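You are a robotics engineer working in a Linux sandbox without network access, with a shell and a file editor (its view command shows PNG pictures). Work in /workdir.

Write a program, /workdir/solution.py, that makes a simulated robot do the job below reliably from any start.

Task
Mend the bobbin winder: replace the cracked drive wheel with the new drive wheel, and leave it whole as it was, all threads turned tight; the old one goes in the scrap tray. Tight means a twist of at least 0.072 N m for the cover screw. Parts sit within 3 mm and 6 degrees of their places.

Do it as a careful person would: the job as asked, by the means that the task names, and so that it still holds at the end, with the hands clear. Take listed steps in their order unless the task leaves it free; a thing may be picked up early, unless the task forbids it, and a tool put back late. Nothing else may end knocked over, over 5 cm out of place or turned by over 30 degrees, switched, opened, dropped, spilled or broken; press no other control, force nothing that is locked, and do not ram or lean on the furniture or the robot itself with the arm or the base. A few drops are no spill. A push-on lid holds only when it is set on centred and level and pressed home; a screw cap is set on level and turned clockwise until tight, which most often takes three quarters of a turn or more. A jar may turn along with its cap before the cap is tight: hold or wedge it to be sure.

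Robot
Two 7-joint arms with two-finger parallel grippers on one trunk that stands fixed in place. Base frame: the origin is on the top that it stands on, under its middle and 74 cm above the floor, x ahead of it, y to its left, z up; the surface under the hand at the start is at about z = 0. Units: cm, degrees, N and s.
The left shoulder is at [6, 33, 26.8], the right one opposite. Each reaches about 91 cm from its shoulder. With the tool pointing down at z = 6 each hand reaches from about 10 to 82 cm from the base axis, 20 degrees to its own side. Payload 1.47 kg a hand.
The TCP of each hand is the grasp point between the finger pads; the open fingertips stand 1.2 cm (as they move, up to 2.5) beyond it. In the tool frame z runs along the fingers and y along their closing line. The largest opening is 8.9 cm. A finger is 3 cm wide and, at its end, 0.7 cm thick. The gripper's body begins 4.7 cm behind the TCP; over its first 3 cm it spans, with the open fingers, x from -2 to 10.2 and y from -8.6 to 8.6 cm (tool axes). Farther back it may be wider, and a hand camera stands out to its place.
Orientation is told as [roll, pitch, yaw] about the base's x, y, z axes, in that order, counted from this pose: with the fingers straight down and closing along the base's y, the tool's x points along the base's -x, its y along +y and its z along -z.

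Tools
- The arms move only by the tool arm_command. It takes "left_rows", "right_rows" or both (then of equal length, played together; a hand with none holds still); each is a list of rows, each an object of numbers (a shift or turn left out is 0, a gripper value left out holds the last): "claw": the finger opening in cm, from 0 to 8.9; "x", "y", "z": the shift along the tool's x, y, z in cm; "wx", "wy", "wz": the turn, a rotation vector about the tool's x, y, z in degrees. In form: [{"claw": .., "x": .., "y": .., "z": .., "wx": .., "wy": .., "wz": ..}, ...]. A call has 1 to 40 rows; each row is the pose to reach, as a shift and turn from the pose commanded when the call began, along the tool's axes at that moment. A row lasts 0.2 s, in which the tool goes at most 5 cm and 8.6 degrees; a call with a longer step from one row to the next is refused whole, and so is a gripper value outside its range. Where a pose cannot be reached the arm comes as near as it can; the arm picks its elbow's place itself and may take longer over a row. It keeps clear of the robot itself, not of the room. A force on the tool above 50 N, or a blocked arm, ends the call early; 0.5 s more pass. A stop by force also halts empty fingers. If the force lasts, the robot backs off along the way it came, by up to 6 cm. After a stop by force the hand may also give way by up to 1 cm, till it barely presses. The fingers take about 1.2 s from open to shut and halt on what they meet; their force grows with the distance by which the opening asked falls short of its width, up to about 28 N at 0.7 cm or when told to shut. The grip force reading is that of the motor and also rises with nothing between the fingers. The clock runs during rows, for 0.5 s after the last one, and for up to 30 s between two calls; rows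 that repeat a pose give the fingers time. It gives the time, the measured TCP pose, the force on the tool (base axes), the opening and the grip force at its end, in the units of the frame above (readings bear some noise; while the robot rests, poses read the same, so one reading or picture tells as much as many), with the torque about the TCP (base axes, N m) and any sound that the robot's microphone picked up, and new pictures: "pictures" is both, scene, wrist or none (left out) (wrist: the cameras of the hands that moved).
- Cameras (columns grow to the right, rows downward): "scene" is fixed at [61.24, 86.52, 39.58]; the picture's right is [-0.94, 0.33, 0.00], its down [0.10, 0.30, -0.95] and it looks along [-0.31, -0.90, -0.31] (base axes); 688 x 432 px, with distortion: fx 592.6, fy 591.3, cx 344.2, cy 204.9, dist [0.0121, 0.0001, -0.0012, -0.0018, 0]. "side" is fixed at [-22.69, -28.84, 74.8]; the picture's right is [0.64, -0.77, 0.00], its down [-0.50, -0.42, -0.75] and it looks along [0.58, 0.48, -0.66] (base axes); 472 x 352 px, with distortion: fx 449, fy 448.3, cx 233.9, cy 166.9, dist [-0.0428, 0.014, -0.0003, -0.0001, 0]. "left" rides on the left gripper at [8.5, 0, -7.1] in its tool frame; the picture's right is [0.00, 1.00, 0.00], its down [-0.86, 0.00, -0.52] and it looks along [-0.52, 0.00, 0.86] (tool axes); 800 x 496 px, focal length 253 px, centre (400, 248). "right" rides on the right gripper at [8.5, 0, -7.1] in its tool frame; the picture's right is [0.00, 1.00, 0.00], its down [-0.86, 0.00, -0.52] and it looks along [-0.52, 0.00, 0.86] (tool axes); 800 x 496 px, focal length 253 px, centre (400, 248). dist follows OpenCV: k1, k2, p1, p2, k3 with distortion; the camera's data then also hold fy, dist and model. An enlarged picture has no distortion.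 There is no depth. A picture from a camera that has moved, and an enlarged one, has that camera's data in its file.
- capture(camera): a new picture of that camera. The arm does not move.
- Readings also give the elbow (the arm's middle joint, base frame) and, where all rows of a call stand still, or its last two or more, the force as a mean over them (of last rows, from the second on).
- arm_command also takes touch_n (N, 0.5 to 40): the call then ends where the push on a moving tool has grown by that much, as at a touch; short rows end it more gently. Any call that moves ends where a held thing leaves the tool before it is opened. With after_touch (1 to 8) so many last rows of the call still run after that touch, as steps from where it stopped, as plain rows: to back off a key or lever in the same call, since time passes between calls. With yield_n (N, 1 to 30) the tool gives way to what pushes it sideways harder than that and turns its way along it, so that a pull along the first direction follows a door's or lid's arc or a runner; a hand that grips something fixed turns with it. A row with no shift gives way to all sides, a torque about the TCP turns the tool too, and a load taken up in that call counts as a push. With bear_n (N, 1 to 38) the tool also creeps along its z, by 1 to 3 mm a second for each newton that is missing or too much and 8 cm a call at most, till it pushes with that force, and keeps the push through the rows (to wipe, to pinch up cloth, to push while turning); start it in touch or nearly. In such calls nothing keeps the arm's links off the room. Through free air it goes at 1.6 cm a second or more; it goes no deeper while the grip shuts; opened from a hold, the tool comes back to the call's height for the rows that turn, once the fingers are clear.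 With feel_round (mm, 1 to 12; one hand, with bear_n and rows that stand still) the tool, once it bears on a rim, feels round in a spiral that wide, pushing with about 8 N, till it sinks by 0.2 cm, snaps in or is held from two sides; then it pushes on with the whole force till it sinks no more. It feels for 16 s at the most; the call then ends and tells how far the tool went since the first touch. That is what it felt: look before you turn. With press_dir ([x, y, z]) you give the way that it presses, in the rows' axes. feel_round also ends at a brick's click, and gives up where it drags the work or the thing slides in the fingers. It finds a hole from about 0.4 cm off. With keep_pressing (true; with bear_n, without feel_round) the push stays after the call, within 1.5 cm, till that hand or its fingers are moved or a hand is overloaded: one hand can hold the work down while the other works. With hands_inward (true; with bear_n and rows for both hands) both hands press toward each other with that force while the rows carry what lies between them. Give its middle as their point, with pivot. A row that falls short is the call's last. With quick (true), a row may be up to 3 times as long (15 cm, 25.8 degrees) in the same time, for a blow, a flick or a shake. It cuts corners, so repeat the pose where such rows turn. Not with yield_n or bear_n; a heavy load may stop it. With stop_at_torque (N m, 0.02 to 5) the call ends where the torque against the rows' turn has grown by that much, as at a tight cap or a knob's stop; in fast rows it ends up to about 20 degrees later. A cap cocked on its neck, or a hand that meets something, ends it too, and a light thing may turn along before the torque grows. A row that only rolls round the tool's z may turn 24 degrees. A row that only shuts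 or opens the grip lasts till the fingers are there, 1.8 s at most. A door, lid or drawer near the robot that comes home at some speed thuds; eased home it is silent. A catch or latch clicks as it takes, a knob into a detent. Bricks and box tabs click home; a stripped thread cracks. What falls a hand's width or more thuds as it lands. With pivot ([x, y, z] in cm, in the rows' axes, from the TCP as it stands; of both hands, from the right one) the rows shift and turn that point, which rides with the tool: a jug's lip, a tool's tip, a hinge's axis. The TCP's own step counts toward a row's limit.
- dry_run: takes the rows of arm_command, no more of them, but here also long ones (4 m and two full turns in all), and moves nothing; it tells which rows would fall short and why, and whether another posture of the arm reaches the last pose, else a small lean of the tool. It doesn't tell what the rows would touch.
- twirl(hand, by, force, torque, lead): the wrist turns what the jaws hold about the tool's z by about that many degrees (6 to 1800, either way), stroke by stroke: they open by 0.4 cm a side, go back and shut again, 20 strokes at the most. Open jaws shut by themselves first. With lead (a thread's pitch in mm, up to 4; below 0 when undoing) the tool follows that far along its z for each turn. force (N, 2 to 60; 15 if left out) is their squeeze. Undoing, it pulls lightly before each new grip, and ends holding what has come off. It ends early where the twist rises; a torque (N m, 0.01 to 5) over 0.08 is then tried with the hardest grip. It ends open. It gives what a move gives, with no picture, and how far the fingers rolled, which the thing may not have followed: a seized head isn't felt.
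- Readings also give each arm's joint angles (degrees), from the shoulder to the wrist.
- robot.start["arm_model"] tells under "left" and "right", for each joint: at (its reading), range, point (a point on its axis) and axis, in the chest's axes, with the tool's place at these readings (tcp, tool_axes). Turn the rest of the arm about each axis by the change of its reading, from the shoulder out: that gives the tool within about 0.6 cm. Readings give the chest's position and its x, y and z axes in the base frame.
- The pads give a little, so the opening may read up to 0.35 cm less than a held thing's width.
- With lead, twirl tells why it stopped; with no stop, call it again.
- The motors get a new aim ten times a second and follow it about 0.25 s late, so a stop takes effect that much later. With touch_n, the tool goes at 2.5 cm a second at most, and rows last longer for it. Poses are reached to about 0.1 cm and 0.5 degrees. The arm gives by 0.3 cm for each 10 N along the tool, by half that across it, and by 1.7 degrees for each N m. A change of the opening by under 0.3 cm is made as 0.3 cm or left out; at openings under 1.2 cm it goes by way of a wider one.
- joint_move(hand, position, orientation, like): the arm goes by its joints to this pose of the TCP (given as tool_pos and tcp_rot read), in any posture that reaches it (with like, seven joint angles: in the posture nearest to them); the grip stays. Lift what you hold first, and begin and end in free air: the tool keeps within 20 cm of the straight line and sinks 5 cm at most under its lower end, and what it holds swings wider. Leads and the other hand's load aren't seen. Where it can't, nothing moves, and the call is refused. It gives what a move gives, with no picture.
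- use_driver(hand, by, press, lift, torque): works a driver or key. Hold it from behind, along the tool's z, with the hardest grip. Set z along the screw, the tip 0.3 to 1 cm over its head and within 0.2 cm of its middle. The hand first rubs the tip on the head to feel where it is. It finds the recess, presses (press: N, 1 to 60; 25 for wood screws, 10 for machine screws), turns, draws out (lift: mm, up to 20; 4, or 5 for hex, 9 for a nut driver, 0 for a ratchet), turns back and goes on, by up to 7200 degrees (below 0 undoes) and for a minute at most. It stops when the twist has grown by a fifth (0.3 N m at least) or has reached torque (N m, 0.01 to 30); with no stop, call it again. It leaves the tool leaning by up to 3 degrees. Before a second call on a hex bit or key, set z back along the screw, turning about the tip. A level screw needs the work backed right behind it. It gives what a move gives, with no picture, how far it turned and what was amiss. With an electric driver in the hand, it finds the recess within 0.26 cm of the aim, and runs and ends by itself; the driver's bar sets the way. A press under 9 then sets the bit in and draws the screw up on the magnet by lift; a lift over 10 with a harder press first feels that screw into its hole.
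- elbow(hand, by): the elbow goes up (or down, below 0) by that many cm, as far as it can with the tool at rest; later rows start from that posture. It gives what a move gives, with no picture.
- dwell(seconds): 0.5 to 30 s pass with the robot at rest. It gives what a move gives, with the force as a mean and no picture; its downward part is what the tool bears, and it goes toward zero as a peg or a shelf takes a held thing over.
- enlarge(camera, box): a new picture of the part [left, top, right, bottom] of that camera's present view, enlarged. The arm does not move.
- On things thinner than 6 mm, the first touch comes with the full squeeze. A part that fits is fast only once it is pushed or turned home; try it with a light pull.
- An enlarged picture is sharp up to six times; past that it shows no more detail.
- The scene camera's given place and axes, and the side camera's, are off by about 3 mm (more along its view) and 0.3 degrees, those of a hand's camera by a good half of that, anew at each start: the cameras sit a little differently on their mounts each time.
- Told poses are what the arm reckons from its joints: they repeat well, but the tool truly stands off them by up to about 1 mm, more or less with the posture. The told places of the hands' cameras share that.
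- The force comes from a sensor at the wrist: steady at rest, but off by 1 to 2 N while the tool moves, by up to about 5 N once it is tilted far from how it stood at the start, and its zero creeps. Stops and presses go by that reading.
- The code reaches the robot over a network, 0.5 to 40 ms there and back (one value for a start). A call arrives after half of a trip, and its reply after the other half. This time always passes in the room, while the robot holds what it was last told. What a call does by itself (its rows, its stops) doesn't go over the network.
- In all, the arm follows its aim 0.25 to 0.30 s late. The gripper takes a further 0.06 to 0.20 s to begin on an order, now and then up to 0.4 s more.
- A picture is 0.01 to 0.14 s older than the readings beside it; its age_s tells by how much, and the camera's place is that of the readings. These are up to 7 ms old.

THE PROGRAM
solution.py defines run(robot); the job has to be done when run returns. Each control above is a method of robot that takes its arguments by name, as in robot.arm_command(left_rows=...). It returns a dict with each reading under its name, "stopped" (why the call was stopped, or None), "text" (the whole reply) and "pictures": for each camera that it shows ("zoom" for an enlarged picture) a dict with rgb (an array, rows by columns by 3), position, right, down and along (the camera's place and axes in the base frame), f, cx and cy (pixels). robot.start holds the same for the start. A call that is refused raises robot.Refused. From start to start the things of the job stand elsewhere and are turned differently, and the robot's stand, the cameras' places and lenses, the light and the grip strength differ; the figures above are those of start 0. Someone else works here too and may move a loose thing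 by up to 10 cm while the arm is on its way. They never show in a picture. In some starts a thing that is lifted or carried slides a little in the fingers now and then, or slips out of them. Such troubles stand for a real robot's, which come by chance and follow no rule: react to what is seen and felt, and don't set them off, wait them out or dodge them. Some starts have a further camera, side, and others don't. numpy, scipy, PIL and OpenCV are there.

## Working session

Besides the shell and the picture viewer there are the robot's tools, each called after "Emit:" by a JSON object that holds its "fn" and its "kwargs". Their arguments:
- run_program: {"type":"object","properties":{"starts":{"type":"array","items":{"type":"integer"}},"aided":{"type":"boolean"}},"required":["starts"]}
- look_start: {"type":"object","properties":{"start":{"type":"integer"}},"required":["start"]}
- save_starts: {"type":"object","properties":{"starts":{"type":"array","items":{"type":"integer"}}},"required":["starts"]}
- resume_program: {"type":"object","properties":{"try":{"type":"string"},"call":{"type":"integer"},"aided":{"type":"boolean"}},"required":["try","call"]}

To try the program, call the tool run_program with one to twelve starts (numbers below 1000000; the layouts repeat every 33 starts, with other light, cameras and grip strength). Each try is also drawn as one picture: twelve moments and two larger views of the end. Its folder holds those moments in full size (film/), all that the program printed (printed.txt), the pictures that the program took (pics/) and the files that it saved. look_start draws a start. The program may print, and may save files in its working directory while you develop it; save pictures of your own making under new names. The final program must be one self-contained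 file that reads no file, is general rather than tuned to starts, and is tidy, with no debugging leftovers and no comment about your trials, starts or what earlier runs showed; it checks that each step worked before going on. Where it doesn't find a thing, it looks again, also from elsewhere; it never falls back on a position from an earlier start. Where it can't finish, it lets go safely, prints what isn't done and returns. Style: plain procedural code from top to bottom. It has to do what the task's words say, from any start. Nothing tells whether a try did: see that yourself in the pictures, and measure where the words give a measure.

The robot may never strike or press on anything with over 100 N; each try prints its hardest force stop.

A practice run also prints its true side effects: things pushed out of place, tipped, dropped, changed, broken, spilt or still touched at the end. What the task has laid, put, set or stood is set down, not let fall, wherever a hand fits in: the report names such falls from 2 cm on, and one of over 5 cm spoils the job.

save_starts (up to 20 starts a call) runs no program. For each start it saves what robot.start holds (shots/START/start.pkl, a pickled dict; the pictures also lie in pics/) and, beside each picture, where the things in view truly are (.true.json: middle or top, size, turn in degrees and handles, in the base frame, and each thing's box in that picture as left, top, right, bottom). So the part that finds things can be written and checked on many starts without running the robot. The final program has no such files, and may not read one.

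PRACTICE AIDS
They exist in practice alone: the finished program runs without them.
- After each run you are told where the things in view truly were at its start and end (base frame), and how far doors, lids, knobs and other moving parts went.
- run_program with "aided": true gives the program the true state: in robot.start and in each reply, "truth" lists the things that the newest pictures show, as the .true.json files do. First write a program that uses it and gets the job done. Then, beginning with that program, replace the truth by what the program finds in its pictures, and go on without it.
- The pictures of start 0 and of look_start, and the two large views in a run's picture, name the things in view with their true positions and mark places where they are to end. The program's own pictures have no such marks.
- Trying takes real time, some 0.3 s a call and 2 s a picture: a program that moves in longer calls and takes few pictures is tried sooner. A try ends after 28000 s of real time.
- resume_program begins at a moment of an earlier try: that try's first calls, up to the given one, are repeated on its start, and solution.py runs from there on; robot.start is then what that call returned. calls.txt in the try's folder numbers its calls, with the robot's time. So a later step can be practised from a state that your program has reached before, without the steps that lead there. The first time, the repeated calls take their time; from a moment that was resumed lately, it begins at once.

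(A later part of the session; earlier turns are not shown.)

```bash
cd /workdir && sed -n 1,500p src/p4.py
```

```text
# ---------------------------------------------------------------- looking

def wide_view(hand='right'):
    call('capture', camera=hand)
    return dict(now['pictures'][hand], hand=hand, fingers=fingers(*tool_pose()))


def zoom(points, margin):
    """An enlarged picture of these points and what is round them, from the right hand's camera."""
    eye, axes = compose(tool_pose(), (LENS_PLACE, LENS_AXES))
    points = np.vstack([points + margin * side * axis for axis in axes.T[:2] for side in (-1, 1)])
    size = np.array([800, 496])
    pixels = np.clip(project(dict(eye=eye, axes=axes, f=253.0, middle=size / 2), points), 0, size)
    low, high = pixels.min(0), pixels.max(0)
    half = size / 2 * max(1 / 5, *(high - low) / size)
    middle = np.clip((low + high) / 2, half, size - half)
    call('enlarge', camera='right', box=np.round(np.r_[middle - half, middle + half]).astype(int).tolist())
    return dict(now['pictures']['zoom'], hand='right', fingers=fingers(*tool_pose()))


def close_up(names, margin=0.8):
    return zoom(outlines([name for name in names if name != 'body'], tool_pose()[0])[0], margin)


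def slacks_of(name):
    """How far a thing, and each part on it, may be off the pose that is noted for it."""
    level = (0.4, 0.4, 0.02, 0, 0, 3 * (name in ('winder', 'stand', 'cover')))
    slacks = {name: level if tilt_of(pose_of(name)[1]) < 2 else (0.4, 0.4, 0.04, 2, 2, 5)}
    lean = 0 if name == 'winder' else 6
    for part in family(name)[1:]:
        if part != 'driver':
            slacks[part] = FIXED if part == 'body' else (0.04, 0.04, 0.02, lean, lean, 0.7 * (part == 'cover'))
    return slacks


def best_fit(picture, slacks, starts, enough=GOOD_MATCH):
    """Fit from one first change after another, until the edges match well. Returns the share and the changes."""
    best = -1.0, None
    for start in starts:
        changes, shares = fit([picture], slacks, np.array(start, float))
        if shares['all'] > best[0]:
            best = shares['all'], changes
        if best[0] > enough:
            break
    return best


def measure(name, **looser):
    """Measure a thing and the parts on it, if it is about where it is thought to be."""
    picture, slacks = close_up(family(name)), dict(slacks_of(name), **looser)
    share, changes = best_fit(picture, slacks, NUDGES)
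    if share <= FAIR_MATCH:
        return False
    adopt(changes)
    if name == where['driver'][0]:      # the screwdriver may lean any way in its hole
        where['driver'] = name, SEAT['driver'] * UP, LEVEL
        leans = [(0, 0, 0, x, y) for x in (0, 2, -2) for y in (0, 2, -2)]
        share, changes = best_fit(picture, {'driver': (0.04, 0.04, 0.02, 3, 3, 0)}, leans)
        adopt(changes if share > GOOD_MATCH else {})
    return True


def spot(name, pictures, middle, reach):
    """Find a thing by its colours, near the middle."""
    score, pose = max((search([picture], name, middle, reach) for picture in pictures), key=lambda hit: hit[0])
    if score > 0.2:
        attach(name, 'table', pose)
    return score > 0.2


def recognise_screw(name, at):
    """Look closely whether a screw lies about this place, or stands there on its head."""
    def guess(axes):
        top, _ = resting(name, at, axes)
        shift, score = best_silhouette(picture, (top, axes), grid(ROUND, 1.0, 0.06).reshape(-1, 3))
        return score - 0.04 * (axes is DOWN), top + shift, axes

    def refined(score, top, axes):
        attach(name, 'table', (top, axes))
        changes, shares = fit([picture], {name: (0.15, 0.15, 0.02, 0, 0, 6)}, ZERO, (0.12, 0.08, 0.05, 0.04))
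        adopt(changes)
        in_view = visible(others, top - np.outer(np.linspace(0.1, 1.5, 5), axes[:, 2]), camera(picture)).mean() > 0.5
        return in_view * (score + shares['all']) / 2, where[name]
    picture, before, others = zoom(at + 0.6 * UP, 2.0), where[name], solids_of(set(where) - {name})
    guesses = sorted((guess(spin(yaw) @ turn(RESTS[name][0])) for yaw in range(0, 360, 8)), key=lambda hit: -hit[0])
    hits = [refined(*hit) for hit in guesses[:8] + [guess(DOWN)] if hit[0] > FAIR_MATCH]
    _, where[name] = max(hits + [(0.66 if name in lost else 0.6, before)], key=lambda hit: hit[0])
    return where[name] is not before


def settle_face(name, picture):
    """Settle which face of the bobbin or the collar is seen: the top, but for a collar with a bevel round its bore."""
    (at, axes), cam, thickness = pose_of(name), camera(picture), bounds(name, LEVEL)[1][2]
    shows_top = (cam['eye'] - at) @ axes[:, 2] > 0
    rings = np.multiply.outer((0.365, 0.43, 0.495), [axes @ spin(angle)[:, 0] for angle in range(0, 360, 3)])
    blue = np.log(sample(tone(picture), project(cam, at + shows_top * thickness * axes[:, 2] + rings))[..., 2])
    inner, outer = np.median(np.abs(np.diff(blue, axis=0).reshape(2, 12, -1).mean(2)), axis=1)
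    if shows_top == (name == 'collar' and inner > outer + 0.02):
        attach(name, 'table', (at + thickness * axes[:, 2], axes @ DOWN))


def recognise(name, at):
    """Look closely whether a thing lies about this place, in any of the ways that it can."""
    def guess(axes):
        attach(name, 'table', resting(name, at, axes))
        shift, score = best_shift(picture, name, grid(ROUND, width / 2, width / 20).reshape(-1, 3), blur=length / 32)
        return score, pose_of(name)[0] + shift, axes
    if name in SCREWS:
        return recognise_screw(name, at)
    (_, width, length), before, found = np.sort(size_of(name)), where[name], []
    picture = zoom(at + 0.6 * UP, 0.9 * length)
    for rest in RESTS[name]:
        yaws = range(0, 180, 8) if name == 'cover' else range(0, 360, 8) if rest[1] % 180 else [0]
        if name == 'driver':
            yaws = heading(search([picture], name, at, 2)[1][1][:, 0]) + np.array([0, 180])
        for _, *pose in sorted((guess(spin(yaw) @ turn(rest)) for yaw in yaws), key=lambda hit: -hit[0])[:2]:
            for slack, doubt in (((0.02, 0, 0), 0.0), ((0.3, 6, 6), 0.1)):      # lying flat, or propped on something
                attach(name, 'table', pose)
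                changes, shares = fit([picture], {name: (0.5, 0.5, *slack, 6)}, ZERO, np.geomspace(width / 8, 0.04, 6))
                adopt(changes)
                points = outlines([name], tool_pose()[0])[0]
                if (shares['all'] - doubt > GOOD_MATCH and np.linalg.norm(changes[name][:3]) < length / 4
                        and visible([], points, camera(picture)).mean() > 0.8 and points[:, 2].min() > at[2] - 0.25):
                    found.append((shares['all'] - doubt + shares['count'] / 600, where[name]))
    _, (support, at, axes) = max(found + [(0, before)], key=lambda hit: hit[0])
    is_reversed = name == 'cover' and axes[:, 0] @ before[2][:, 0] < 0      # its two ends look alike
    where[name] = support, at, axes @ spin(180 * is_reversed)
    if found and name in ('bobbin', 'collar'):
        settle_face(name, picture)
    return bool(found)


def own_holes(name):
    """The screw's hole in the cover, if that is on the winder."""
    support, _, axes = where['cover']
    return [('cover', (SCREWS[name] * np.sign(axes[0, 0]), 0, HEAD_FREE - SEAT['cover']))] * (support == 'winder')


def free_holders():
    taken = [where[name] for name in SCREWS]
    return [(support, place) for support, place in HOLDERS
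            if not any(other == support and span(at, place) < 1 for other, at, _ in taken)]


def is_seated(name):
    """Look whether a lost thing has dropped into a hole, or onto the spindle, that it was over."""
    before, home = where[name], 'stand' if name == 'driver' else 'winder'
    for support, place in own_holes(name) + free_holders() if name in SCREWS else [(home, SEAT[name] * UP)]:
        where[name] = support, np.array(place, float), LEVEL
        if span(pose_of(name)[0], before[1]) < max(3, *size_of(name)):
            share, _ = best_fit(close_up([name]), {name: (0.1, 0.1, 0.3, 6, 6, 0)}, np.outer((0, 0.4, 0.8), UP))
            if share > GOOD_MATCH:
                twisted.pop(name, None)
                return True
    where[name] = before
    return False


def find(name, reach):
    """Look for a thing from where the hand is."""
    if name not in RESTS:
        return spot(name, [wide_view()], pose_of(name)[0], reach)
    most = 6 + 3 * now['mishaps']
    if not (name in lost and is_seated(name) or any(recognise(name, at) for at in strays(wide_view(), name)[:most])):
        return False
    lost.discard(name)
    if where[name][0] == 'cover' or span(pose_of(name)[0], pose_of('winder')[0]) < 0.4:
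        attach(name, 'winder')
    return True


def locate(name):
    """Measure a thing from where the hand is, or else look around for it."""
    at, axes = pose_of(name)
    if is_lying(name):
        return recognise(name, at - resting(name, ZERO, axes)[0]) or find(name, 16)
    if name in SHAPE and measure(name):
        return True
    return find(name, 16) and (name not in SHAPE or measure(name))


def lookout(azimuth, out, roll=0.0, height=40.0, hand='right'):
    return BASE[hand] + spin(azimuth)[:, 0] * out + height * UP, attitude(azimuth + 180 + roll, 12)


def hunt(name):
    """Look for a thing from high up: first around its last place, then all over the table."""
    at = pose_of(name)[0]
    azimuth, out = heading(at - BASE['right']), np.clip(span(at, BASE['right']), 26, 60)
    nearby = [(azimuth, out, roll, 28) for roll in (0, -80, 80)]
    for view in nearby + LOOKOUTS:
        if route('right', lookout(*view)):
            travel([lookout(*view)], claw=None if in_hand() else 8.8)
            if find(name, 25 if view in nearby else 60):
                return True
    return False


def approach(target, goal, options, opening, rise, back=0.0):
    """Choose how to get at the target, go over it and measure it. Returns the chosen option."""
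    if any(is_level(goal(*option)) for option in options()[:1]):    # a level hand cannot see what is under it
        look_at(target, 21)
        option = choose(options(), goal, opening, target, rise)
        travel([drawn_back(goal(*option), rise)])
        return option
    for count in range(5):
        passed_over = max(0, 2 * count - 2) * (target in SCREWS)    # a lying screw looks different from each side
        option = choose(options()[passed_over:], goal, opening, target, rise)
        (before, lie), (at, axes) = pose_of(target), drawn_back(goal(*option), rise)
        arm = at + back * spin(yaw_of(axes))[:, 0] - before
        spots = [(before + spin(angle) @ arm, spin(angle) @ axes) for angle in (0, 45, -45, 90, -90, 135, -135)]
        travel(sorted(spots, key=lambda pose: back > 5 and span(pose[0], BASE['right']) < 18),
               claw=None if in_hand() else opening)
        if not locate(target):
            if not hunt(target):
                raise Mishap(f'the {target} is nowhere to be seen')
        elif (span(before, pose_of(target)[0]) < 1.2 and tilt_of(lie.T @ pose_of(target)[1]) < 45
              and has_room(goal(*option), opening, target)):
            return option
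    raise Mishap(f'cannot get a good look at the {target}')


def look_at(target, height):
    """Measure a thing from straight above. Returns the hand's yaw."""
    def goal(yaw, lean):
        return at_height(pose_of(target)[0], height), attitude(yaw, lean)
    return approach(target, goal, lambda: stances(pose_of(target)[0]), 8.8, 0)[0]


def check_screw(name):
    """Measure how the held screw sits in the fingers; it may have swung far about their closing line."""
    def guess(angle, aside=0):
        tilted = turn([0, angle, 0]) @ turn([aside, 0, 0]) @ DOWN
        where[name] = 'hand', at + 0.25 * (tilted - axes)[:, 2], tilted
        shift, score = best_shift(picture, name, slides @ tool_pose()[1].T)
        return score, ('hand', where[name][1] + shift @ tool_pose()[1], tilted)

    def refined(hold):
        where[name] = hold
        changes, shares = fit([picture], {name: (0.1, 0.1, 0.04, 4, 2, 0)}, ZERO, (0.1, 0.07, 0.04, 0.03))
        adopt(changes)
        return shares['all'], shares['count'], where[name]
    picture, (_, at, axes) = close_up([name], 1.0), where[name]
    noted = np.degrees(np.arctan2(-axes[0, 2], -axes[2, 2]))
    slides = np.array([(x, y, 0) for x in np.arange(-1, 1.01, 0.02) for y in np.arange(-0.1, 0.11, 0.02)])
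    hits = [refined(guess(noted)[1])]
    if hits[0][0] < 0.8:
        guesses = [guess(noted + swing, aside) for swing in range(-96, 97, 4) for aside in (0, -5, 5)]
        hits += [refined(hold) for _, hold in sorted(guesses, key=lambda hit: -hit[0])[:12]]
    share, _, hold = max(hits, key=lambda hit: hit[0] + hit[1] / 400)
    if share < (GOOD_MATCH + FAIR_MATCH) / 2:
        where[name] = 'hand', at, axes
        raise Mishap(f'cannot see how the {name} sits in the fingers')
    where[name] = hold
    if tilt_of(axes.T @ hold[2]) > 15:
        raise Mishap(f'the {name} has swung in the fingers')


def check_hold():
    """Measure how the held thing sits in the fingers."""
    name = in_hand()
    picture, yaw = close_up([name], 2.0 if name == 'driver' else 1.0), 1.5 * (name == 'cover' or slant() < -45)
    depth = BULK[name][0][2] - GRIP[name][1]
    shifts = [(x, 0, z) for x in (0, 0.4, -0.4) for z in (0, -0.3, 0.3, -0.6, 0.6, 1.0, 1.4, 1.9, 2.5) if z < depth]
    share, changes = best_fit(picture, {name: (0.6, 0.15, 1.5, 0.7, 6, yaw)}, shifts, 0.88)
    if name != 'driver':
        firm = best_fit(picture, {name: (0.2, 0.15, 0.03, 0.7, 1.5, yaw)}, [ZERO])
        share, changes = firm if firm[0] > share - 0.06 else (share, changes)
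    if share < (GOOD_MATCH if name == 'driver' else FAIR_MATCH):
        raise Mishap(f'cannot see how the {name} sits in the fingers')
    adopt(changes)


def survey():
    """Find everything on the table, and move the left hand out of the way."""
    for hand in BASE:
        aim[hand] = tool_pose(hand)
        move(raised(aim[hand], max(0, 34 - aim[hand][0][2])), hand)
    azimuth = max(-42, heading(aim['left'][0] - BASE['left']))
    travel((lookout(azimuth, out, hand='left') for out in (32, 36, 28)), 'left')
    views[:] = [wide_view('left')]
    wanted = ['winder', 'tray', 'stand', 'new wheel']
    for view in LOOKOUTS:
        if wanted and route('right', lookout(*view)):
            travel([lookout(*view)])
            views.append(wide_view())
            wanted = [name for name in wanted if not spot(name, views[-2:], (28, -10), 50)]
    if wanted:
        raise Mishap('cannot see the ' + ' or the '.join(wanted))
    find_leaflet()
    where['driver'] = 'stand', SEAT['driver'] * UP, LEVEL
    where['body'] = 'winder', ZERO, LEVEL
    for name in ('old wheel', 'cover', 'collar', 'bobbin'):
        where[name] = 'winder', SEAT[name] * UP, LEVEL
    for name, x in SCREWS.items():
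        where[name] = 'winder', np.array([x, 0, HEAD_TIGHT]), LEVEL
    rest_left()


def find_leaflet():
    """Find the leaflet; the wall runs close behind it, along the table like the screwdriver's stand."""
    first = [dict(now['robot'].start['pictures'][hand], hand=hand) for hand in BASE]
    score, (at, axes) = search(views + first, 'leaflet', (30, -10), 50)
    if score < 0.15:
        raise Mishap('cannot see where the leaflet stands')
    attach('leaflet', 'table', (at, axes))
    along = spin(square_to('stand', heading(axes[:, 0])))
    corners = [at + axes @ [x, 19.3, 0] for x in (-21, 21)]
    attach('wall', 'table', (max(corners, key=lambda corner: corner @ along[:, 1]), along))


def rest_left():
    """Take the left hand to where it is least in the way, and turn its shoulder's bulge away from the winder."""
    def crowding(pose):
        return sum(max(0, 33 - span(pose[0], pose_of(name)[0])) for name in ('winder', 'tray', 'new wheel'))
    rests = [lookout(azimuth, out, 0, 42, 'left') for out in (44, 37, 30) for azimuth in range(-50, 61, 10)]
    at, _ = travel(sorted((pose for pose in rests if has_room(pose, 12, 'winder')), key=crowding), 'left', 0)
    if span(pose_of('winder')[0], BASE['left']) < 31:
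        posture = [25, -16, -25 - heading(at - BASE['left']), 105, 0, 78, 0]
        call('joint_move', hand='left', position=now['left_tool_pos'], orientation=now['left_tcp_rot'], like=posture)


def calibrate():
    """Learn how the right camera sits on its mount, by looking at the winder from three sides."""
    middle = look_at('winder', 18)
    pictures = [close_up(family('winder'))]
    for side in (1, -1):
        travel((at_height(pose_of('winder')[0], 18), attitude(middle + side * angle)) for angle in (115, 90, 60, 30, 0))
        pictures.append(close_up(family('winder')))
    fit_mount(pictures)


def fit_mount(pictures):
    """Shift the camera so that these pictures agree on the winder's place, then refine by all their edges."""
    slacks, starts = slacks_of('winder'), sorted(grid(ROUND, 1.0, 0.5).reshape(-1, 3), key=np.linalg.norm)
    seen = np.array([best_fit(picture, slacks, starts, 0.8)[1]['winder'][:3] for picture in pictures])
    axes = np.array([camera(picture)['axes'] for picture in pictures])
    shift = np.linalg.lstsq(np.vstack(axes - axes.mean(0)), np.hstack(seen.mean(0) - seen), rcond=0.2)[0]
    adopt({'mount': np.r_[shift, ZERO], 'winder': np.r_[(seen + axes @ shift).mean(0) * (1, 1, 0), ZERO]})
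    changes, shares = fit(pictures, dict(slacks, mount=np.full(6, 0.2)))
    if shares['all'] < GOOD_MATCH:
        raise Mishap('the winder does not look the same from all sides')
    adopt(changes)


# ---------------------------------------------------------------- taking and putting

def upright(axes):
    """The lean of these axes, without their yaw."""
    return axes @ spin(-heading(axes[:, 0]))


def yaws_on(name, *angles):
    """Yaws of the hand at these angles to a thing's length, either way round."""
    return [heading(pose_of(name)[1][:, 0]) + half + angle for half in (0, 180) for angle in angles]


def square_to(name, yaw):
    return min(yaws_on(name, 0), key=lambda other: abs(wrap(other - yaw)))


def opening_for(name):
    return GRIP[name][2] + is_lying(name) * (3 * ('wheel' in name) + 0.6 * (name in SCREWS))


def lying_options(name):
    """Pairs of yaw and shift across the fingers for a lying thing. It is best taken with the camera toward its top."""
    at, axes = pose_of(name)
    if tilt_of(axes) > 165:
        shifts = (-0.9, 1.2) if name in SCREWS else [0]
        return [(yaw, shift) for shift in shifts for yaw, _ in stances(at, (0,), yaws_on('winder', *range(0, 180, 15)))]
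    ways, askew = [(0, 180), (0, 0)], (90, -90, 150, -150, 30, -30, 120, -120, 60, -60)
    if name in SCREWS:
        ways = [(-1.77, 180), (1.77, 0), *itertools.product((0, 1, -1, 1.35, -1.35), askew)]
    elif size_of(name).max() < 5:
        ways += [(0, angle) for angle in askew[:6]]
    return [(heading(axes[:, 2]) + angle, shift) for shift, angle in ways]


def grasp_options(name):
    """The stances in which a thing can be gripped."""
    support, (at, axes) = where[name][0], pose_of(name)
    if name == 'cover' and abs(axes[2, 0]) < 0.7:
        return stances(at, (0,), yaws_on(name, 0), 180 if support == 'table' else 165)
    if is_lying(name):
        return lying_options(name)
    if name in SCREWS:
        return stances(at, (SCREW_LEAN,), yaws_on(support, *range(0, 180, 15)))
    if support == 'stand':
        return stances(at, (0,), yaws_on(name, 0, 90))
    if support == 'winder':
        return stances(at, (0,), yaws_on(support, 0, -25, 25)) if 'wheel' in name else stances(at)
    return stances(at, (0, -12, 12)) + stances(at, (-22, 22, -27, -32, -40), range(0, 360, 8))


def lying_grasp(name, yaw, shift):
    """Where the tool has to be to grip a lying thing; a long one near its top, or else on the camera's side."""
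    at, axes = pose_of(name)
    low, high = bounds(name, spin(-yaw) @ axes)
    length, width, _ = high - low
    shift += max(0, length / 2 - 2.6) * (1 if spin(yaw)[:, 0] @ axes[:, 2] > 0.5 else -1)
    tips = at + spin(yaw) @ at_height((low + high) / 2 + (shift, 0, 0), max(low[2] + 0.1, high[2] - 3))
    if name == 'collar' and tilt_of(axes) > 165:    # leaning the other way, the hand can then stand it on its edge
        return tips + 0.4 * UP - attitude(yaw, -20) @ [0.35, 0, fingertip(width)], attitude(yaw, -20)
    return tips + fingertip(width) * UP, attitude(yaw)


def grasp_pose(name, yaw, lean):
    """Where the tool has to be to grip a thing."""
    if name == 'cover' or is_lying(name):
        yaw = min((option[0] for option in grasp_options(name)), key=lambda other: abs(wrap(other - yaw)))
    if is_lying(name):
        return lying_grasp(name, yaw, lean)
    (at, axes), (width, height, _) = pose_of(name), GRIP[name]
    tool = (LEVEL if name in SCREWS else upright(axes)) @ attitude(yaw, lean)
    aside = min(0.7, 0.4 * width)
    point = np.array([-aside * np.sign(lean), 0, fingertip(width)])
    return at + axes[:, 2] * (height + (1.5 - aside) * abs(np.sin(np.radians(lean)))) - tool @ point, tool


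def carry_pose(at, yaw):
    """The tool's pose that brings the held thing upright to this place."""
    return compose((at, spin(yaw)), inverse(where[in_hand()][1:]))


def put_pose(place, yaw, lean):
    """The tool's pose in which the held thing, or else a finger beside it, comes down on this place."""
    (_, offset, axes), tool = where[in_hand()], attitude(yaw, lean)
    at = resting(in_hand(), place, tool @ axes)[0] - tool @ offset
    return at_height(at, max(at[2], place[2] - min(hand_points(now['held width'])[0] @ tool[2]))), tool


def grip(name, pose):
    """Come down round a thing from above and take hold of it."""
    at, axes = pose_of(name)
    width = size_of(name, pose[1].T @ axes)[1] if is_lying(name) else GRIP[name][0]
    over = at[2] + bounds(name, axes)[1][2] + 0.6 + fingertip(width) - pose[0][2]
    travel([drawn_back(pose, over + 2.5)], claw=opening_for(name))
    make_reachable(pose)
    if not move(drawn_back(pose, over)):
        move(pose, shift=0.5, touch_n=5)
    if aim['right'][0][2] > pose[0][2] + 0.3:
        raise Mishap(f'the fingers do not get down round the {name}')
    set_claw(0)
    now['held width'] = now['right_width']
    if now['held width'] < 0.3:
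        lose(name)
    is_askew = abs(axes[:, 2] @ pose[1][:, 1]) > 0.25
    if name in lost or abs(now['held width'] - width) > 0.25 + (0.7 if is_askew else 0.08) * width:
        raise Mishap(f'the fingers did not close on the {name}')
    twist = yaw_of(axes.T @ tool_pose()[1])
    twisted[name] = twisted.get(name, 0) + twist
    attach(name, 'hand', (at, axes if name == 'cover' and is_lying(name) else axes @ spin(twist)))


def let_go(name, support, pose):
    """Open the fingers, draw them off, and look whether the thing has stayed where it was put."""
    attach(name, support, pose)
    set_claw(max(GRIP[name][2], now['held width'] + 1.1))
    move(drawn_back(aim['right'], BULK[name][0][2] - GRIP[name][1] + 4.5))
    if tilt_of(pose[1]) > 0.1 and support == 'table':
        lose(name)
    elif best_fit(close_up([name]), {name: (0.4, 0.4, 0.2, 2, 2, 3 * (name == 'cover'))}, NUDGES)[0] < FAIR_MATCH:
        raise Mishap(f'the {name} has not stayed where it was put')
    straighten()


def drag(name):
    """Draw a thing that cannot be gripped into the open, with the shut fingers pressed on its top."""
    def top():
        at, axes = pose_of(name)
        return at + at_height(middle_of(name, axes), bounds(name, axes)[1][2])

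    def goal(yaw, lean, sideways):
        tool = spin(yaw) @ turn([sideways, lean, 0]) @ DOWN
        return top() - tool @ [-np.clip(0.9 * lean, -1.3, 1.3), -0.5 * np.sign(sideways), fingertip(0)], tool

    def options():
        return [(*stance, sideways) for sideways in (0, -15, 15, -28, 28)
                for stance in stances(top(), (0, -22) if sideways else (0, -1, 1, -22, 22), range(0, 360, 30))]

    def worth(way):
        points = outlines([name], tool_pose()[0])[0][::4]
        gaps = room(points + np.linspace(0.1, 1, 10)[:, None, None] * way, family(name)).min(1)
        return min(gaps[-1], span(top() + way, BASE['right']) - 18, 6) + 10 * min(*gaps, 0.3) - span(way, ZERO) / 10
    pose = goal(*approach(name, goal, options, 0, 6.0))
    travel([raised(pose, 1.2)])
    move(raised(pose, -0.6), shift=0.2, touch_n=4)
    ways = [length * spin(angle)[:, 0] for length in (5, 10, 15) for angle in range(0, 360, 10)]
    for way in sorted(ways, key=worth, reverse=True):
        line = steps(aim['right'], [(aim['right'][0] + way - 0.35 * UP, pose[1])], 2.5)
        if all(has_room(raised(pose, 0.4), 0, name) for pose in line) and reachable(('right', line)):
            move(raised(aim['right'], -0.15))
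            move(line[-1], shift=0.4, touch_n=15)
            break
    move(raised(aim['right'], 6))


def take(name):
    """Pick a thing up from wherever it is, or draw it to where it can be picked up."""
```

```bash
cd /workdir && sed -n 501,990p src/p4.py
```

```text
    def goal(yaw, lean):
        return grasp_pose(name, yaw, lean)
    if name in lost and not (find(name, 16) or hunt(name)):
        raise Mishap(f'the {name} is nowhere to be seen')
    support = where[name][0]
    target = name if support in ('table', 'tray') else support
    try:
        option = approach(target, goal, lambda: grasp_options(name), opening_for(name),
                          8.0 if size_of(name).max() > 4 else 6.5)
    except Cramped:
        if target != name:
            raise
        try:
            return drag(name)
        finally:
            lose(name)
    pose, grasp = pose_of(name), goal(*option)
    foot = pose[0][2] + bounds(name, pose[1])[0][2]
    rise = {'winder': SPINDLE_TIP, 'stand': STAND_TOP}.get(support, foot + 1.0) + 1.2 - foot
    grip(name, grasp)
    if (name in SCREWS or not option[1]) and move(raised(aim['right'], rise), shift=0.4, touch_n=12):
        move(grasp)
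        let_go(name, support, pose)
        if name in SCREWS:
            unwound[name] -= 360
        raise Mishap(f'the {name} does not come free')
    if option[1]:
        move(drawn_back(aim['right'], 8.0), shift=1.5)


def set_down(name, pose, support, floor):
    travel([raised(pose, 2.2)])
    make_reachable(raised(pose, -0.3))
    move(raised(pose, -0.5), shift=0.25, touch_n=3)
    at, axes = pose_of(name)
    askew = tilt_of(axes) > 5 and support == 'table'
    let_go(name, support, (at, axes) if askew else (at_height(at, floor), spin(heading(axes[:, 0]))))


def park(name):
    """Set the held thing down on a free part of the table, as nearly upright as the hand can lean.

    One that cannot stand is laid down. One that lies the wrong way round in the fingers goes where
    the hand can take it again from any side.
    """
    def is_cramped(at):
        return not all(has_room((at_height(at, 2.6), attitude(yaw)), 4, name) for yaw in range(0, 360, 30))
    wanted = -slant() if slant() < 45 else 0
    if name in (*SCREWS, 'driver'):
        wanted = 0 if 45 < abs(slant()) < 135 else 90
    leans = sorted({min(wanted, most) for most in (90, 78, 70, 64, 56)}, reverse=True)
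    spots = free_spots(max(2.2, 0.55 * size_of(name).max()), 24 if abs(slant()) > 30 else 8)
    if slant() > 45:
        spots.sort(key=is_cramped)
    options = [(at, yaw, lean) for lean in leans for at in spots for yaw, _ in stances(at)[:10]]
    option = choose(options, put_pose, GRIP[name][2], name, 5.0)
    set_down(name, put_pose(*option), 'table', 0.0)


def scrap(name):
    """Lay the held thing in the middle of the scrap tray."""
    def goal(yaw, lean):
        return put_pose(at_height(pose_of('tray')[0], TRAY_FLOOR), yaw, lean)
    option = approach('tray', goal, lambda: stances(pose_of('tray')[0], (0, -12, 12, -22, 22)), GRIP[name][2], 14.0)
    set_down(name, goal(*option), 'tray', TRAY_FLOOR)


def feel_in(goal, slack):
    """Lower the held thing to within the slack of its goal; where it catches, feel round for the way on."""
    for _ in range(3):
        move((at_height(aim['right'][0], goal[0][2] - 0.3), goal[1]), shift=0.2, touch_n=4)
        if tool_pose()[0][2] > goal[0][2] + slack:
            play('right', [aim['right']] * 4, bear_n=9, feel_round=3, press_dir=(-goal[1][2]).tolist())
        if tool_pose()[0][2] < goal[0][2] + slack:
            return


def insert(name, support, place):
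    """Stand the held screw in a hole, so that its top comes to this place on the support."""
    def top():
        return compose(pose_of(support), (np.array(place), LEVEL))

    def goal(yaw, _):
        most = 8 if slant() > -30 else 60 + 2.3 * top()[0][2]   # more lean would dip a finger's corner, or the wrist
        axes = spin(yaw) @ turn([0, slant() - np.clip(slant(), -most, 20), 0])
        return compose((top()[0] + 1.3 * (axes[:, 2] - UP), axes), inverse(where[name][1:]))

    def options():
        return stances(top()[0], (0,), yaws_on(support, *range(0, 180, 10)))
    target = 'winder' if support == 'cover' else support
    option = approach(target, goal, options, GRIP[name][2], 7.0)
    travel([drawn_back(raised(goal(*option), 1.2), 2.0)])
    check_screw(name)
    move(raised(goal(*option), 1.3))
    feel_in(goal(*option), 0.25)
    check_screw(name)
    if pose_of(name)[0][2] > top()[0][2] + 0.3:
        raise Mishap(f'the {name} does not go into its hole')
    let_go(name, target, top())
    if support == 'cover':
        unwound[name] = THREAD


def stow(name):
    """Stand the held screw in a spare hole. One that lies in the fingers goes rather into its own, higher up."""
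    for support, place in own_holes(name) * bool(slant() < -30) + free_holders():
        try:
            return insert(name, support, place)
        except Cramped:
            continue
    raise Mishap(f'the hand cannot get at a spare hole for the {name}')


def put_in(name):
    """Stand the held screw on its thread, through the cover."""
    insert(name, *own_holes(name)[0])


def line_up_cover():
    """Turn the held cover on its seat until its holes are over the posts."""
    slacks = {'winder': (0.2, 0.2, 0.1, 0.5, 0.5, 1), 'body': FIXED, 'cover': (0.1, 0.05, 0.03, 0.3, 0.7, 0.5)}
    for count in range(8):
        share, changes = best_fit(close_up(['cover']), slacks, 0.4 * np.array(NUDGES), 0.9)
        winder_yaw, cover_yaw = (heading(pose_of(name, changes)[1][:, 0]) for name in ('winder', 'cover'))
        swing = wrap(2 * (winder_yaw - cover_yaw)) / 2
        if share > FAIR_MATCH and abs(swing) < 0.4 + 0.1 * count:
            return
        move((aim['right'][0], spin(np.clip(swing, -2, 2)) @ aim['right'][1]))
    raise Mishap('the cover does not line up with the posts')


def seat(name):
    """Put the held part onto the spindle, or the screwdriver into its stand."""
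    support, top = ('stand', STAND_TOP) if name == 'driver' else ('winder', SPINDLE_TIP)

    def options():
        yaws = yaws_on(support, *((0, -25, 25) if name == 'new wheel' else range(0, 180, 20)))
        if name in ('cover', 'driver') and slant() > -45:     # the same way round as before, if that can be done
            yaws = yaws_on(support, twisted[name])[:1 if now['mishaps'] < 3 else 2]
        return stances(pose_of(support)[0], (0,), yaws)

    def goal(yaw, _):
        at = at_height(pose_of(support)[0], SEAT[name])
        return carry_pose(at, square_to(support, yaw) if name == 'cover' else yaw)
    entry = top - SEAT[name]
    back = {'cover': 9, 'new wheel': 2.5}.get(name, 0)
    option = approach(support, goal, options, GRIP[name][2], entry + 4, back)
    travel([raised(goal(*option), entry + 2.5)])
    check_hold()
    move(raised(goal(*option), entry + 1))
    slack = {'collar': 1.0, 'driver': 1.0, 'cover': 0.25}.get(name, 0.35)
    make_reachable(raised(goal(*option), -0.5))
    feel_in(goal(*option), slack)
    at = pose_of(name)[0]
    if at[2] - SEAT[name] > slack:
        raise Mishap(f'the {name} does not go down to its seat')
    if name == 'cover':
        line_up_cover()
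    let_go(name, support, (at_height(pose_of(support)[0], at[2] if name == 'collar' else SEAT[name]),
                           pose_of(support)[1]))
    del twisted[name]


# ---------------------------------------------------------------- the collar

def way_to_hold(angle, yaw):
    """Poses of the leaning left hand, from beside the winder till its shut fingers are on the cover."""
    at, axes = pose_of('winder')
    tool = attitude(yaw, -45)
    hold = at + axes @ spin(angle) @ [4.3, 0, 8.4] - tool @ [1.5, 0, fingertip(0)]
    return [(hold + spin(yaw) @ [-back, 0, up], tool) for back, up in ((8, 5), (4, 3.5), (0, 1.5), (0, 0))]


def pull_plans():
    """Ways for the left hand to hold the winder down that leave the right hand room to pull.

    Each is the left hand's way, the right hand's stance, and where the right hand waits meanwhile.
    """
    at, axes = pose_of('winder')
    holds = [(angle, veer, heading(axes[:, 0]) + angle + veer + 180)
             for angle in (28, -28, 152, -152) for veer in (0, -20, 20, -40, 40, -55, 55)]

    def effort(hold):
        _, veer, yaw = hold
        return abs(abs(roll_at('left', at, yaw)) - 135) + 0.5 * abs(roll_at('right', at, yaw + 180)) + 1.2 * abs(veer)
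    for angle, _, yaw in sorted(holds, key=effort):
        way = way_to_hold(angle, yaw)
        left = all(has_room(pose, 0, 'winder') for pose in way) and route('left', way[0], way[1:])
        for stance in stances(at, (0,), yaw + np.arange(140, 221, 10)) if left else ():
            pose = grasp_pose('collar', *stance)
            left_tips = (carried(hand_points(0)[0], way[3:]) - pose[0]) @ pose[1]
            right = (box_distance(left_tips, ROUND, (1.5, 3.3)).min() > 0.45 and has_room(pose, 4.8, 'winder')
                     and route('right', raised(pose, 10), [pose]))
            if right and reachable(('left', left + way[1:]), ('right', right + [pose])):
                yield way, stance, aim['right']
            elif right and reachable(('right', right), ('left', left + way[1:]), ('right', [pose])):
                yield way, stance, right[-1]


def pull_collar():
    """Pull the collar off the spindle while the left hand holds the winder down."""
    def goal(yaw, lean):
        return grasp_pose('collar', yaw, lean)
    now['snapped'] = False
    if now['mishaps']:
        approach('winder', goal, lambda: grasp_options('collar'), GRIP['collar'][2], 8.0)
    azimuth = heading(pose_of('winder')[0] - BASE['right'])
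    travel(lookout(azimuth - aside, 36, 0, 28) for aside in (60, 45, 30))
    way, stance, waiting = pick(pull_plans(), 'the left hand cannot get at the winder to hold it down')
    travel([waiting], claw=GRIP['collar'][2])
    travel(way[:1], 'left')
    try:
        if play('left', steps(aim['left'], way[1:3])):
            raise Mishap('the left hand was stopped on its way to the winder')
        if not press('left', 30) or np.linalg.norm(tool_pose('left')[0] - way[3][0]) > 0.8:
            raise Mishap('the left hand does not bear on the cover')
        grip('collar', goal(*approach('winder', goal, lambda: [stance], GRIP['collar'][2], 10.0)))
        move(raised(aim['right'], 3.8), shift=0.25)
        if pose_of('collar')[0][2] < SPINDLE_TIP:
            raise Mishap('the collar does not come off')
        move(raised(aim['right'], 6))
    finally:
        move(raised(tool_pose('left'), 2.0), 'left')
        play('left', steps(aim['left'], way[1::-1]))
    travel([waiting])
    rest_left()


def press_collar():
    """Press the collar home with the fingertips. One that has not snapped is taken off, looked at and put on anew."""
    def goal(yaw, lean):
        return at_height(pose_of('winder')[0], pose_of('collar')[0][2] + 0.89 + fingertip(1.2)), attitude(yaw, lean)
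    if now['mishaps'] % 2 and not now['snapped']:
        get('collar')
        park('collar')
        lose('collar')
    if where['collar'][0] != 'winder':
        get('collar')
        seat('collar')
    option = approach('winder', goal, lambda: stances(pose_of('winder')[0]), 1.3, 6.0)
    move(raised(goal(*option), 0.8))
    press('right', 39)
    move(raised(goal(*option), 6.0), claw=4.8)
    where['collar'] = 'winder', SEAT['collar'] * UP, LEVEL
    is_down = measure('winder', collar=(0.01, 0.01, 0.4, 0, 0, 0)) and where['collar'][1][2] < SEAT['collar'] + 0.15
    if not (is_down and now['snapped']):
        raise Mishap('the collar has not snapped home')


# ---------------------------------------------------------------- the screws

def turning(goal, first, last, rise=0.0):
    """Poses that turn the hand about a screw from one yaw to another, and rise by so much on the way."""
    shares = np.linspace(0, 1, int(abs(last - first) / 23) + 2)[1:]
    return [raised(goal(first + share * (last - first), 0), share * rise) for share in shares]


def roll(poses, claw=None):
    """Set the fingers, if an opening is given, and then turn the hand through these poses."""
    stopped = play('right', [aim['right']] * (claw is not None) + steps(aim['right'], poses, 6, 25), claw, quick=True)
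    if stopped and SLIPPED not in stopped:
        raise Mishap('the hand was stopped while it turned a screw')


def go_over(name, goal):
    """Bring the hand over a screw, with its wrist free to turn either way. Returns its yaw."""
    def options():
        at = pose_of(name)[0]
        return sorted(stances(at), key=lambda stance: abs(roll_at('right', at, stance[0])))
    yaw, _ = approach('winder', goal, options, GRIP[in_hand() or name][2], 3.5)
    call('elbow', hand='right', by=30)
    return yaw


def feel_head():
    """Touch the screw under the hand with shut fingers, and draw back. Returns the fingertips' height on it."""
    set_claw(0)
    move(raised(aim['right'], -1.7), shift=0.1, touch_n=3)
    height = tool_pose()[0][2] - fingertip(0)
    move(raised(aim['right'], 3.0))
    return height


def spin_screw(name, target):
    """Turn a screw with the fingertips, stroke after stroke, until it is unwound by the target angle."""
    width, _, opening = GRIP[name]
    way, shift = 1 if target > 0 else -1, np.zeros(3)

    def goal(yaw, _):
        return at_height(pose_of(name)[0], COVER_TOP + fingertip(opening)) + shift, attitude(yaw)
    yaw = middle = go_over(name, goal)
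    move(raised(goal(yaw, 0), 1.3))
    move(raised(goal(yaw, 0), -0.4), shift=0.15, touch_n=3)
    shift[2] = aim['right'][0][2] - 0.02 - goal(yaw, 0)[0][2]
    if abs(shift[2]) > 0.25:
        raise Mishap(f'the fingers do not get down round the {name}')
    first, last = (yaw + side * next((by for by in (120, 90, 60, 30)
                                      if reachable(('right', turning(goal, yaw, yaw + side * (by + 10))))), 0)
                   for side in (-way, way))
    for _ in range(40):
        end = yaw + way * np.clip(way * (target - unwound[name]), 0, way * (last - yaw))
        for poses, claw in (([], 0), (turning(goal, yaw, end, PITCH * (end - yaw) / 360), None)):
            roll(poses, claw)
            held = abs(now['right_width'] - width) < 0.2
            shift[:2] += held * (tool_pose()[0] - goal(yaw, 0)[0])[:2]
        end = (yaw + end) / 2 + wrap(yaw_of(tool_pose()[1]) - (yaw + end) / 2)
        unwound[name] += (end - yaw) * (1 if held else 0.5)
        if way * (target - unwound[name]) < 20:
            break
        roll([raised(pose, 0.2) for pose in turning(goal, end, first)] + [goal(first, 0)], opening)
        yaw = first
    roll([raised(pose, 0.2) for pose in turning(goal, end, middle)] + [raised(goal(middle, 0), 1.5)], opening)
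    top = COVER_TOP + feel_head() - goal(yaw, 0)[0][2] + fingertip(opening)
    is_up = top > (HEAD_TIGHT + HEAD_FREE) / 2
    where[name] = 'winder', np.array([SCREWS[name], 0, HEAD_FREE if is_up else HEAD_TIGHT]), LEVEL
    if top < HEAD_TIGHT - 0.25:
        lose(name)
        raise Mishap(f'the {name} is not in its hole')
    if is_up != (way > 0):
        unwound[name] = 0 if way > 0 else THREAD
        raise Mishap(f'the {name} does not turn with the fingers')


def drive(name, angle):
    """Turn a screw with the screwdriver by this angle at most, or in till it is tight. Returns the last twist."""
    def goal(yaw, _):
        return carry_pose(pose_of(name)[0], yaw)

    def twist():
        return now['right_wrist_torque'][2] - twist_at_rest

    def turn_by(by):
        roll([raised(goal(heading(pose_of('driver')[1][:, 0]) + by, 0), -RECESS - PRESS)])
    yaw = go_over(name, goal)
    check_hold()
    travel([raised(goal(yaw - angle / 4, 0), 1.2)])
    twist_at_rest = now['right_wrist_torque'][2]
    move(raised(goal(yaw - angle / 4, 0), -RECESS - PRESS), shift=0.2, touch_n=4)
    if pose_of('driver')[0][2] > pose_of(name)[0][2] + 0.25:
        raise Mishap(f'the screwdriver does not get down to the {name}')
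    turned = 0
    while turned < abs(angle) and twist() < TIGHT:
        by = 4 if twist() > 0.06 else 10
        turn_by(by * np.sign(angle))
        turned += by
    reached = twist()
    for _ in range(10):
        if abs(twist()) > 0.035:    # a twisted tip sticks in the screw
            turn_by(3 * np.sign(twist()))
    if move(raised(aim['right'], 0.5), shift=0.15) or move(raised(aim['right'], 3.5), shift=0.3, touch_n=6):
        raise Mishap(f'the screwdriver sticks in the {name}')
    return reached


def undo(name):
    """Turn a screw out of its thread, and leave it standing in the cover. A stiff one needs the screwdriver first."""
    if now['mishaps'] and not unwound[name]:
        get('driver')
        drive(name, 160)
        get(None)
    spin_screw(name, THREAD + 120)


def run_in(name):
    """Turn a screw in with the fingers. One that has left its hole is put back first."""
    if where[name][0] != 'winder':
        get(name)
        put_in(name)
    spin_screw(name, -60)


def tighten(name):
    if not any(drive(name, -160) >= TIGHT for _ in range(3)):
        raise Mishap(f'the {name} is not tight yet')


# ---------------------------------------------------------------- the job

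def get(name):
    """Have this thing upright in the hand, or nothing."""
    for _ in range(12):
        if in_hand() and (in_hand() != name or not (-30 < slant() < 45 if name in SCREWS else abs(slant()) < 8)):
            put_away()
        if in_hand() == name:
            return
        if name in SCREWS and where[name][0] == 'winder' and unwound[name] <= THREAD:
            undo(name)
        elif name == 'collar' and where[name][0] == 'winder':
            pull_collar()
        else:
            take(name)
    raise Mishap(f'cannot get a good hold of the {name}')


def put_away():
    name = in_hand()
    if name not in (*SCREWS, 'driver') or not -110 < slant() < 45:
        park(name)
    elif name in SCREWS:
        stow(name)
    else:
        seat(name)


def recover():
    """After a mishap: get the right hand clear, and take a fresh hold of what it has."""
    name = in_hand()
    if not name:
        set_claw(min(8.8, now['right_width'] + 3))
    move(raised(aim['right'], np.clip(25 - aim['right'][0][2], 0, 5)), touch_n=10)
    call('elbow', hand='right', by=30)
    straighten()
    if name not in (None, 'driver', *SCREWS) or (name in SCREWS and now['mishaps'] == 3):
        park(name)
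    if 'body' in where and aim['left'][0][2] < 30:
        travel(lookout(azimuth, 36, 0, 28) for azimuth in (0, -20, 20, -40))
        rest_left()


def attempt(thing, action, part=None):
    """Take a thing and do something with it; after a mishap, try again."""
    for count in range(TRIES):
        now['mishaps'] = count
        try:
            get(thing)
            return action(*filter(None, [part or thing]))
        except Mishap as mishap:
            if count == TRIES - 1:
                raise
            print(f'Trying again: {mishap}.')
            try:
                recover()
            except Mishap as another:
                print(f'Also, {another}.')


def give_up():
    """Put down what the right hand holds, and take the hand clear."""
    for put in (seat if in_hand() == 'driver' else stow if in_hand() in SCREWS else park, park):
        try:
            if in_hand():
                put(in_hand())
        except Mishap as mishap:
            print(f'Also, {mishap}.')
    if in_hand():
        move(raised(aim['right'], -pose_of(in_hand())[0][2]), shift=0.5, touch_n=4)
        attach(in_hand(), 'table')
    set_claw(min(8.8, now['right_width'] + 2))
    move(raised(aim['right'], 8.0), touch_n=10)


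STEPS = [
    ('find the things', None, survey),
    ('measure the winder', None, calibrate),
    ('take the bobbin off', 'bobbin', park),
    ('pull the collar off', 'collar', park),
    ('take the first screw out', 'first screw', stow),
    ('take the second screw out', 'second screw', stow),
    ('take the cover off', 'cover', park),
    ('lay the cracked wheel in the scrap tray', 'old wheel', scrap),
    ('fit the new wheel', 'new wheel', seat),
    ('put the cover on', 'cover', seat),
    ('put the second screw in', 'second screw', put_in),
    ('put the first screw in', 'first screw', put_in),
    ('run the first screw in', None, run_in, 'first screw'),
    ('run the second screw in', None, run_in, 'second screw'),
    ('tighten the first screw', 'driver', tighten, 'first screw'),
    ('tighten the second screw', 'driver', tighten, 'second screw'),
    ('put the screwdriver back', 'driver', seat),
    ('put the collar on', 'collar', seat),
    ('press the collar home', None, press_collar),
    ('put the bobbin on', 'bobbin', seat),
]


def run(robot):
    now.update(robot.start, robot=robot)
    for k, (_, *step) in enumerate(STEPS):
        try:
            attempt(*step)
        except Mishap as mishap:
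            give_up()
            print(f'Stopped: {mishap}. Not done:', '; '.join(later[0] for later in STEPS[k:]) + '.')
            return
    move(raised(aim['right'], 8.0))
    print('The bobbin winder is mended.')
```

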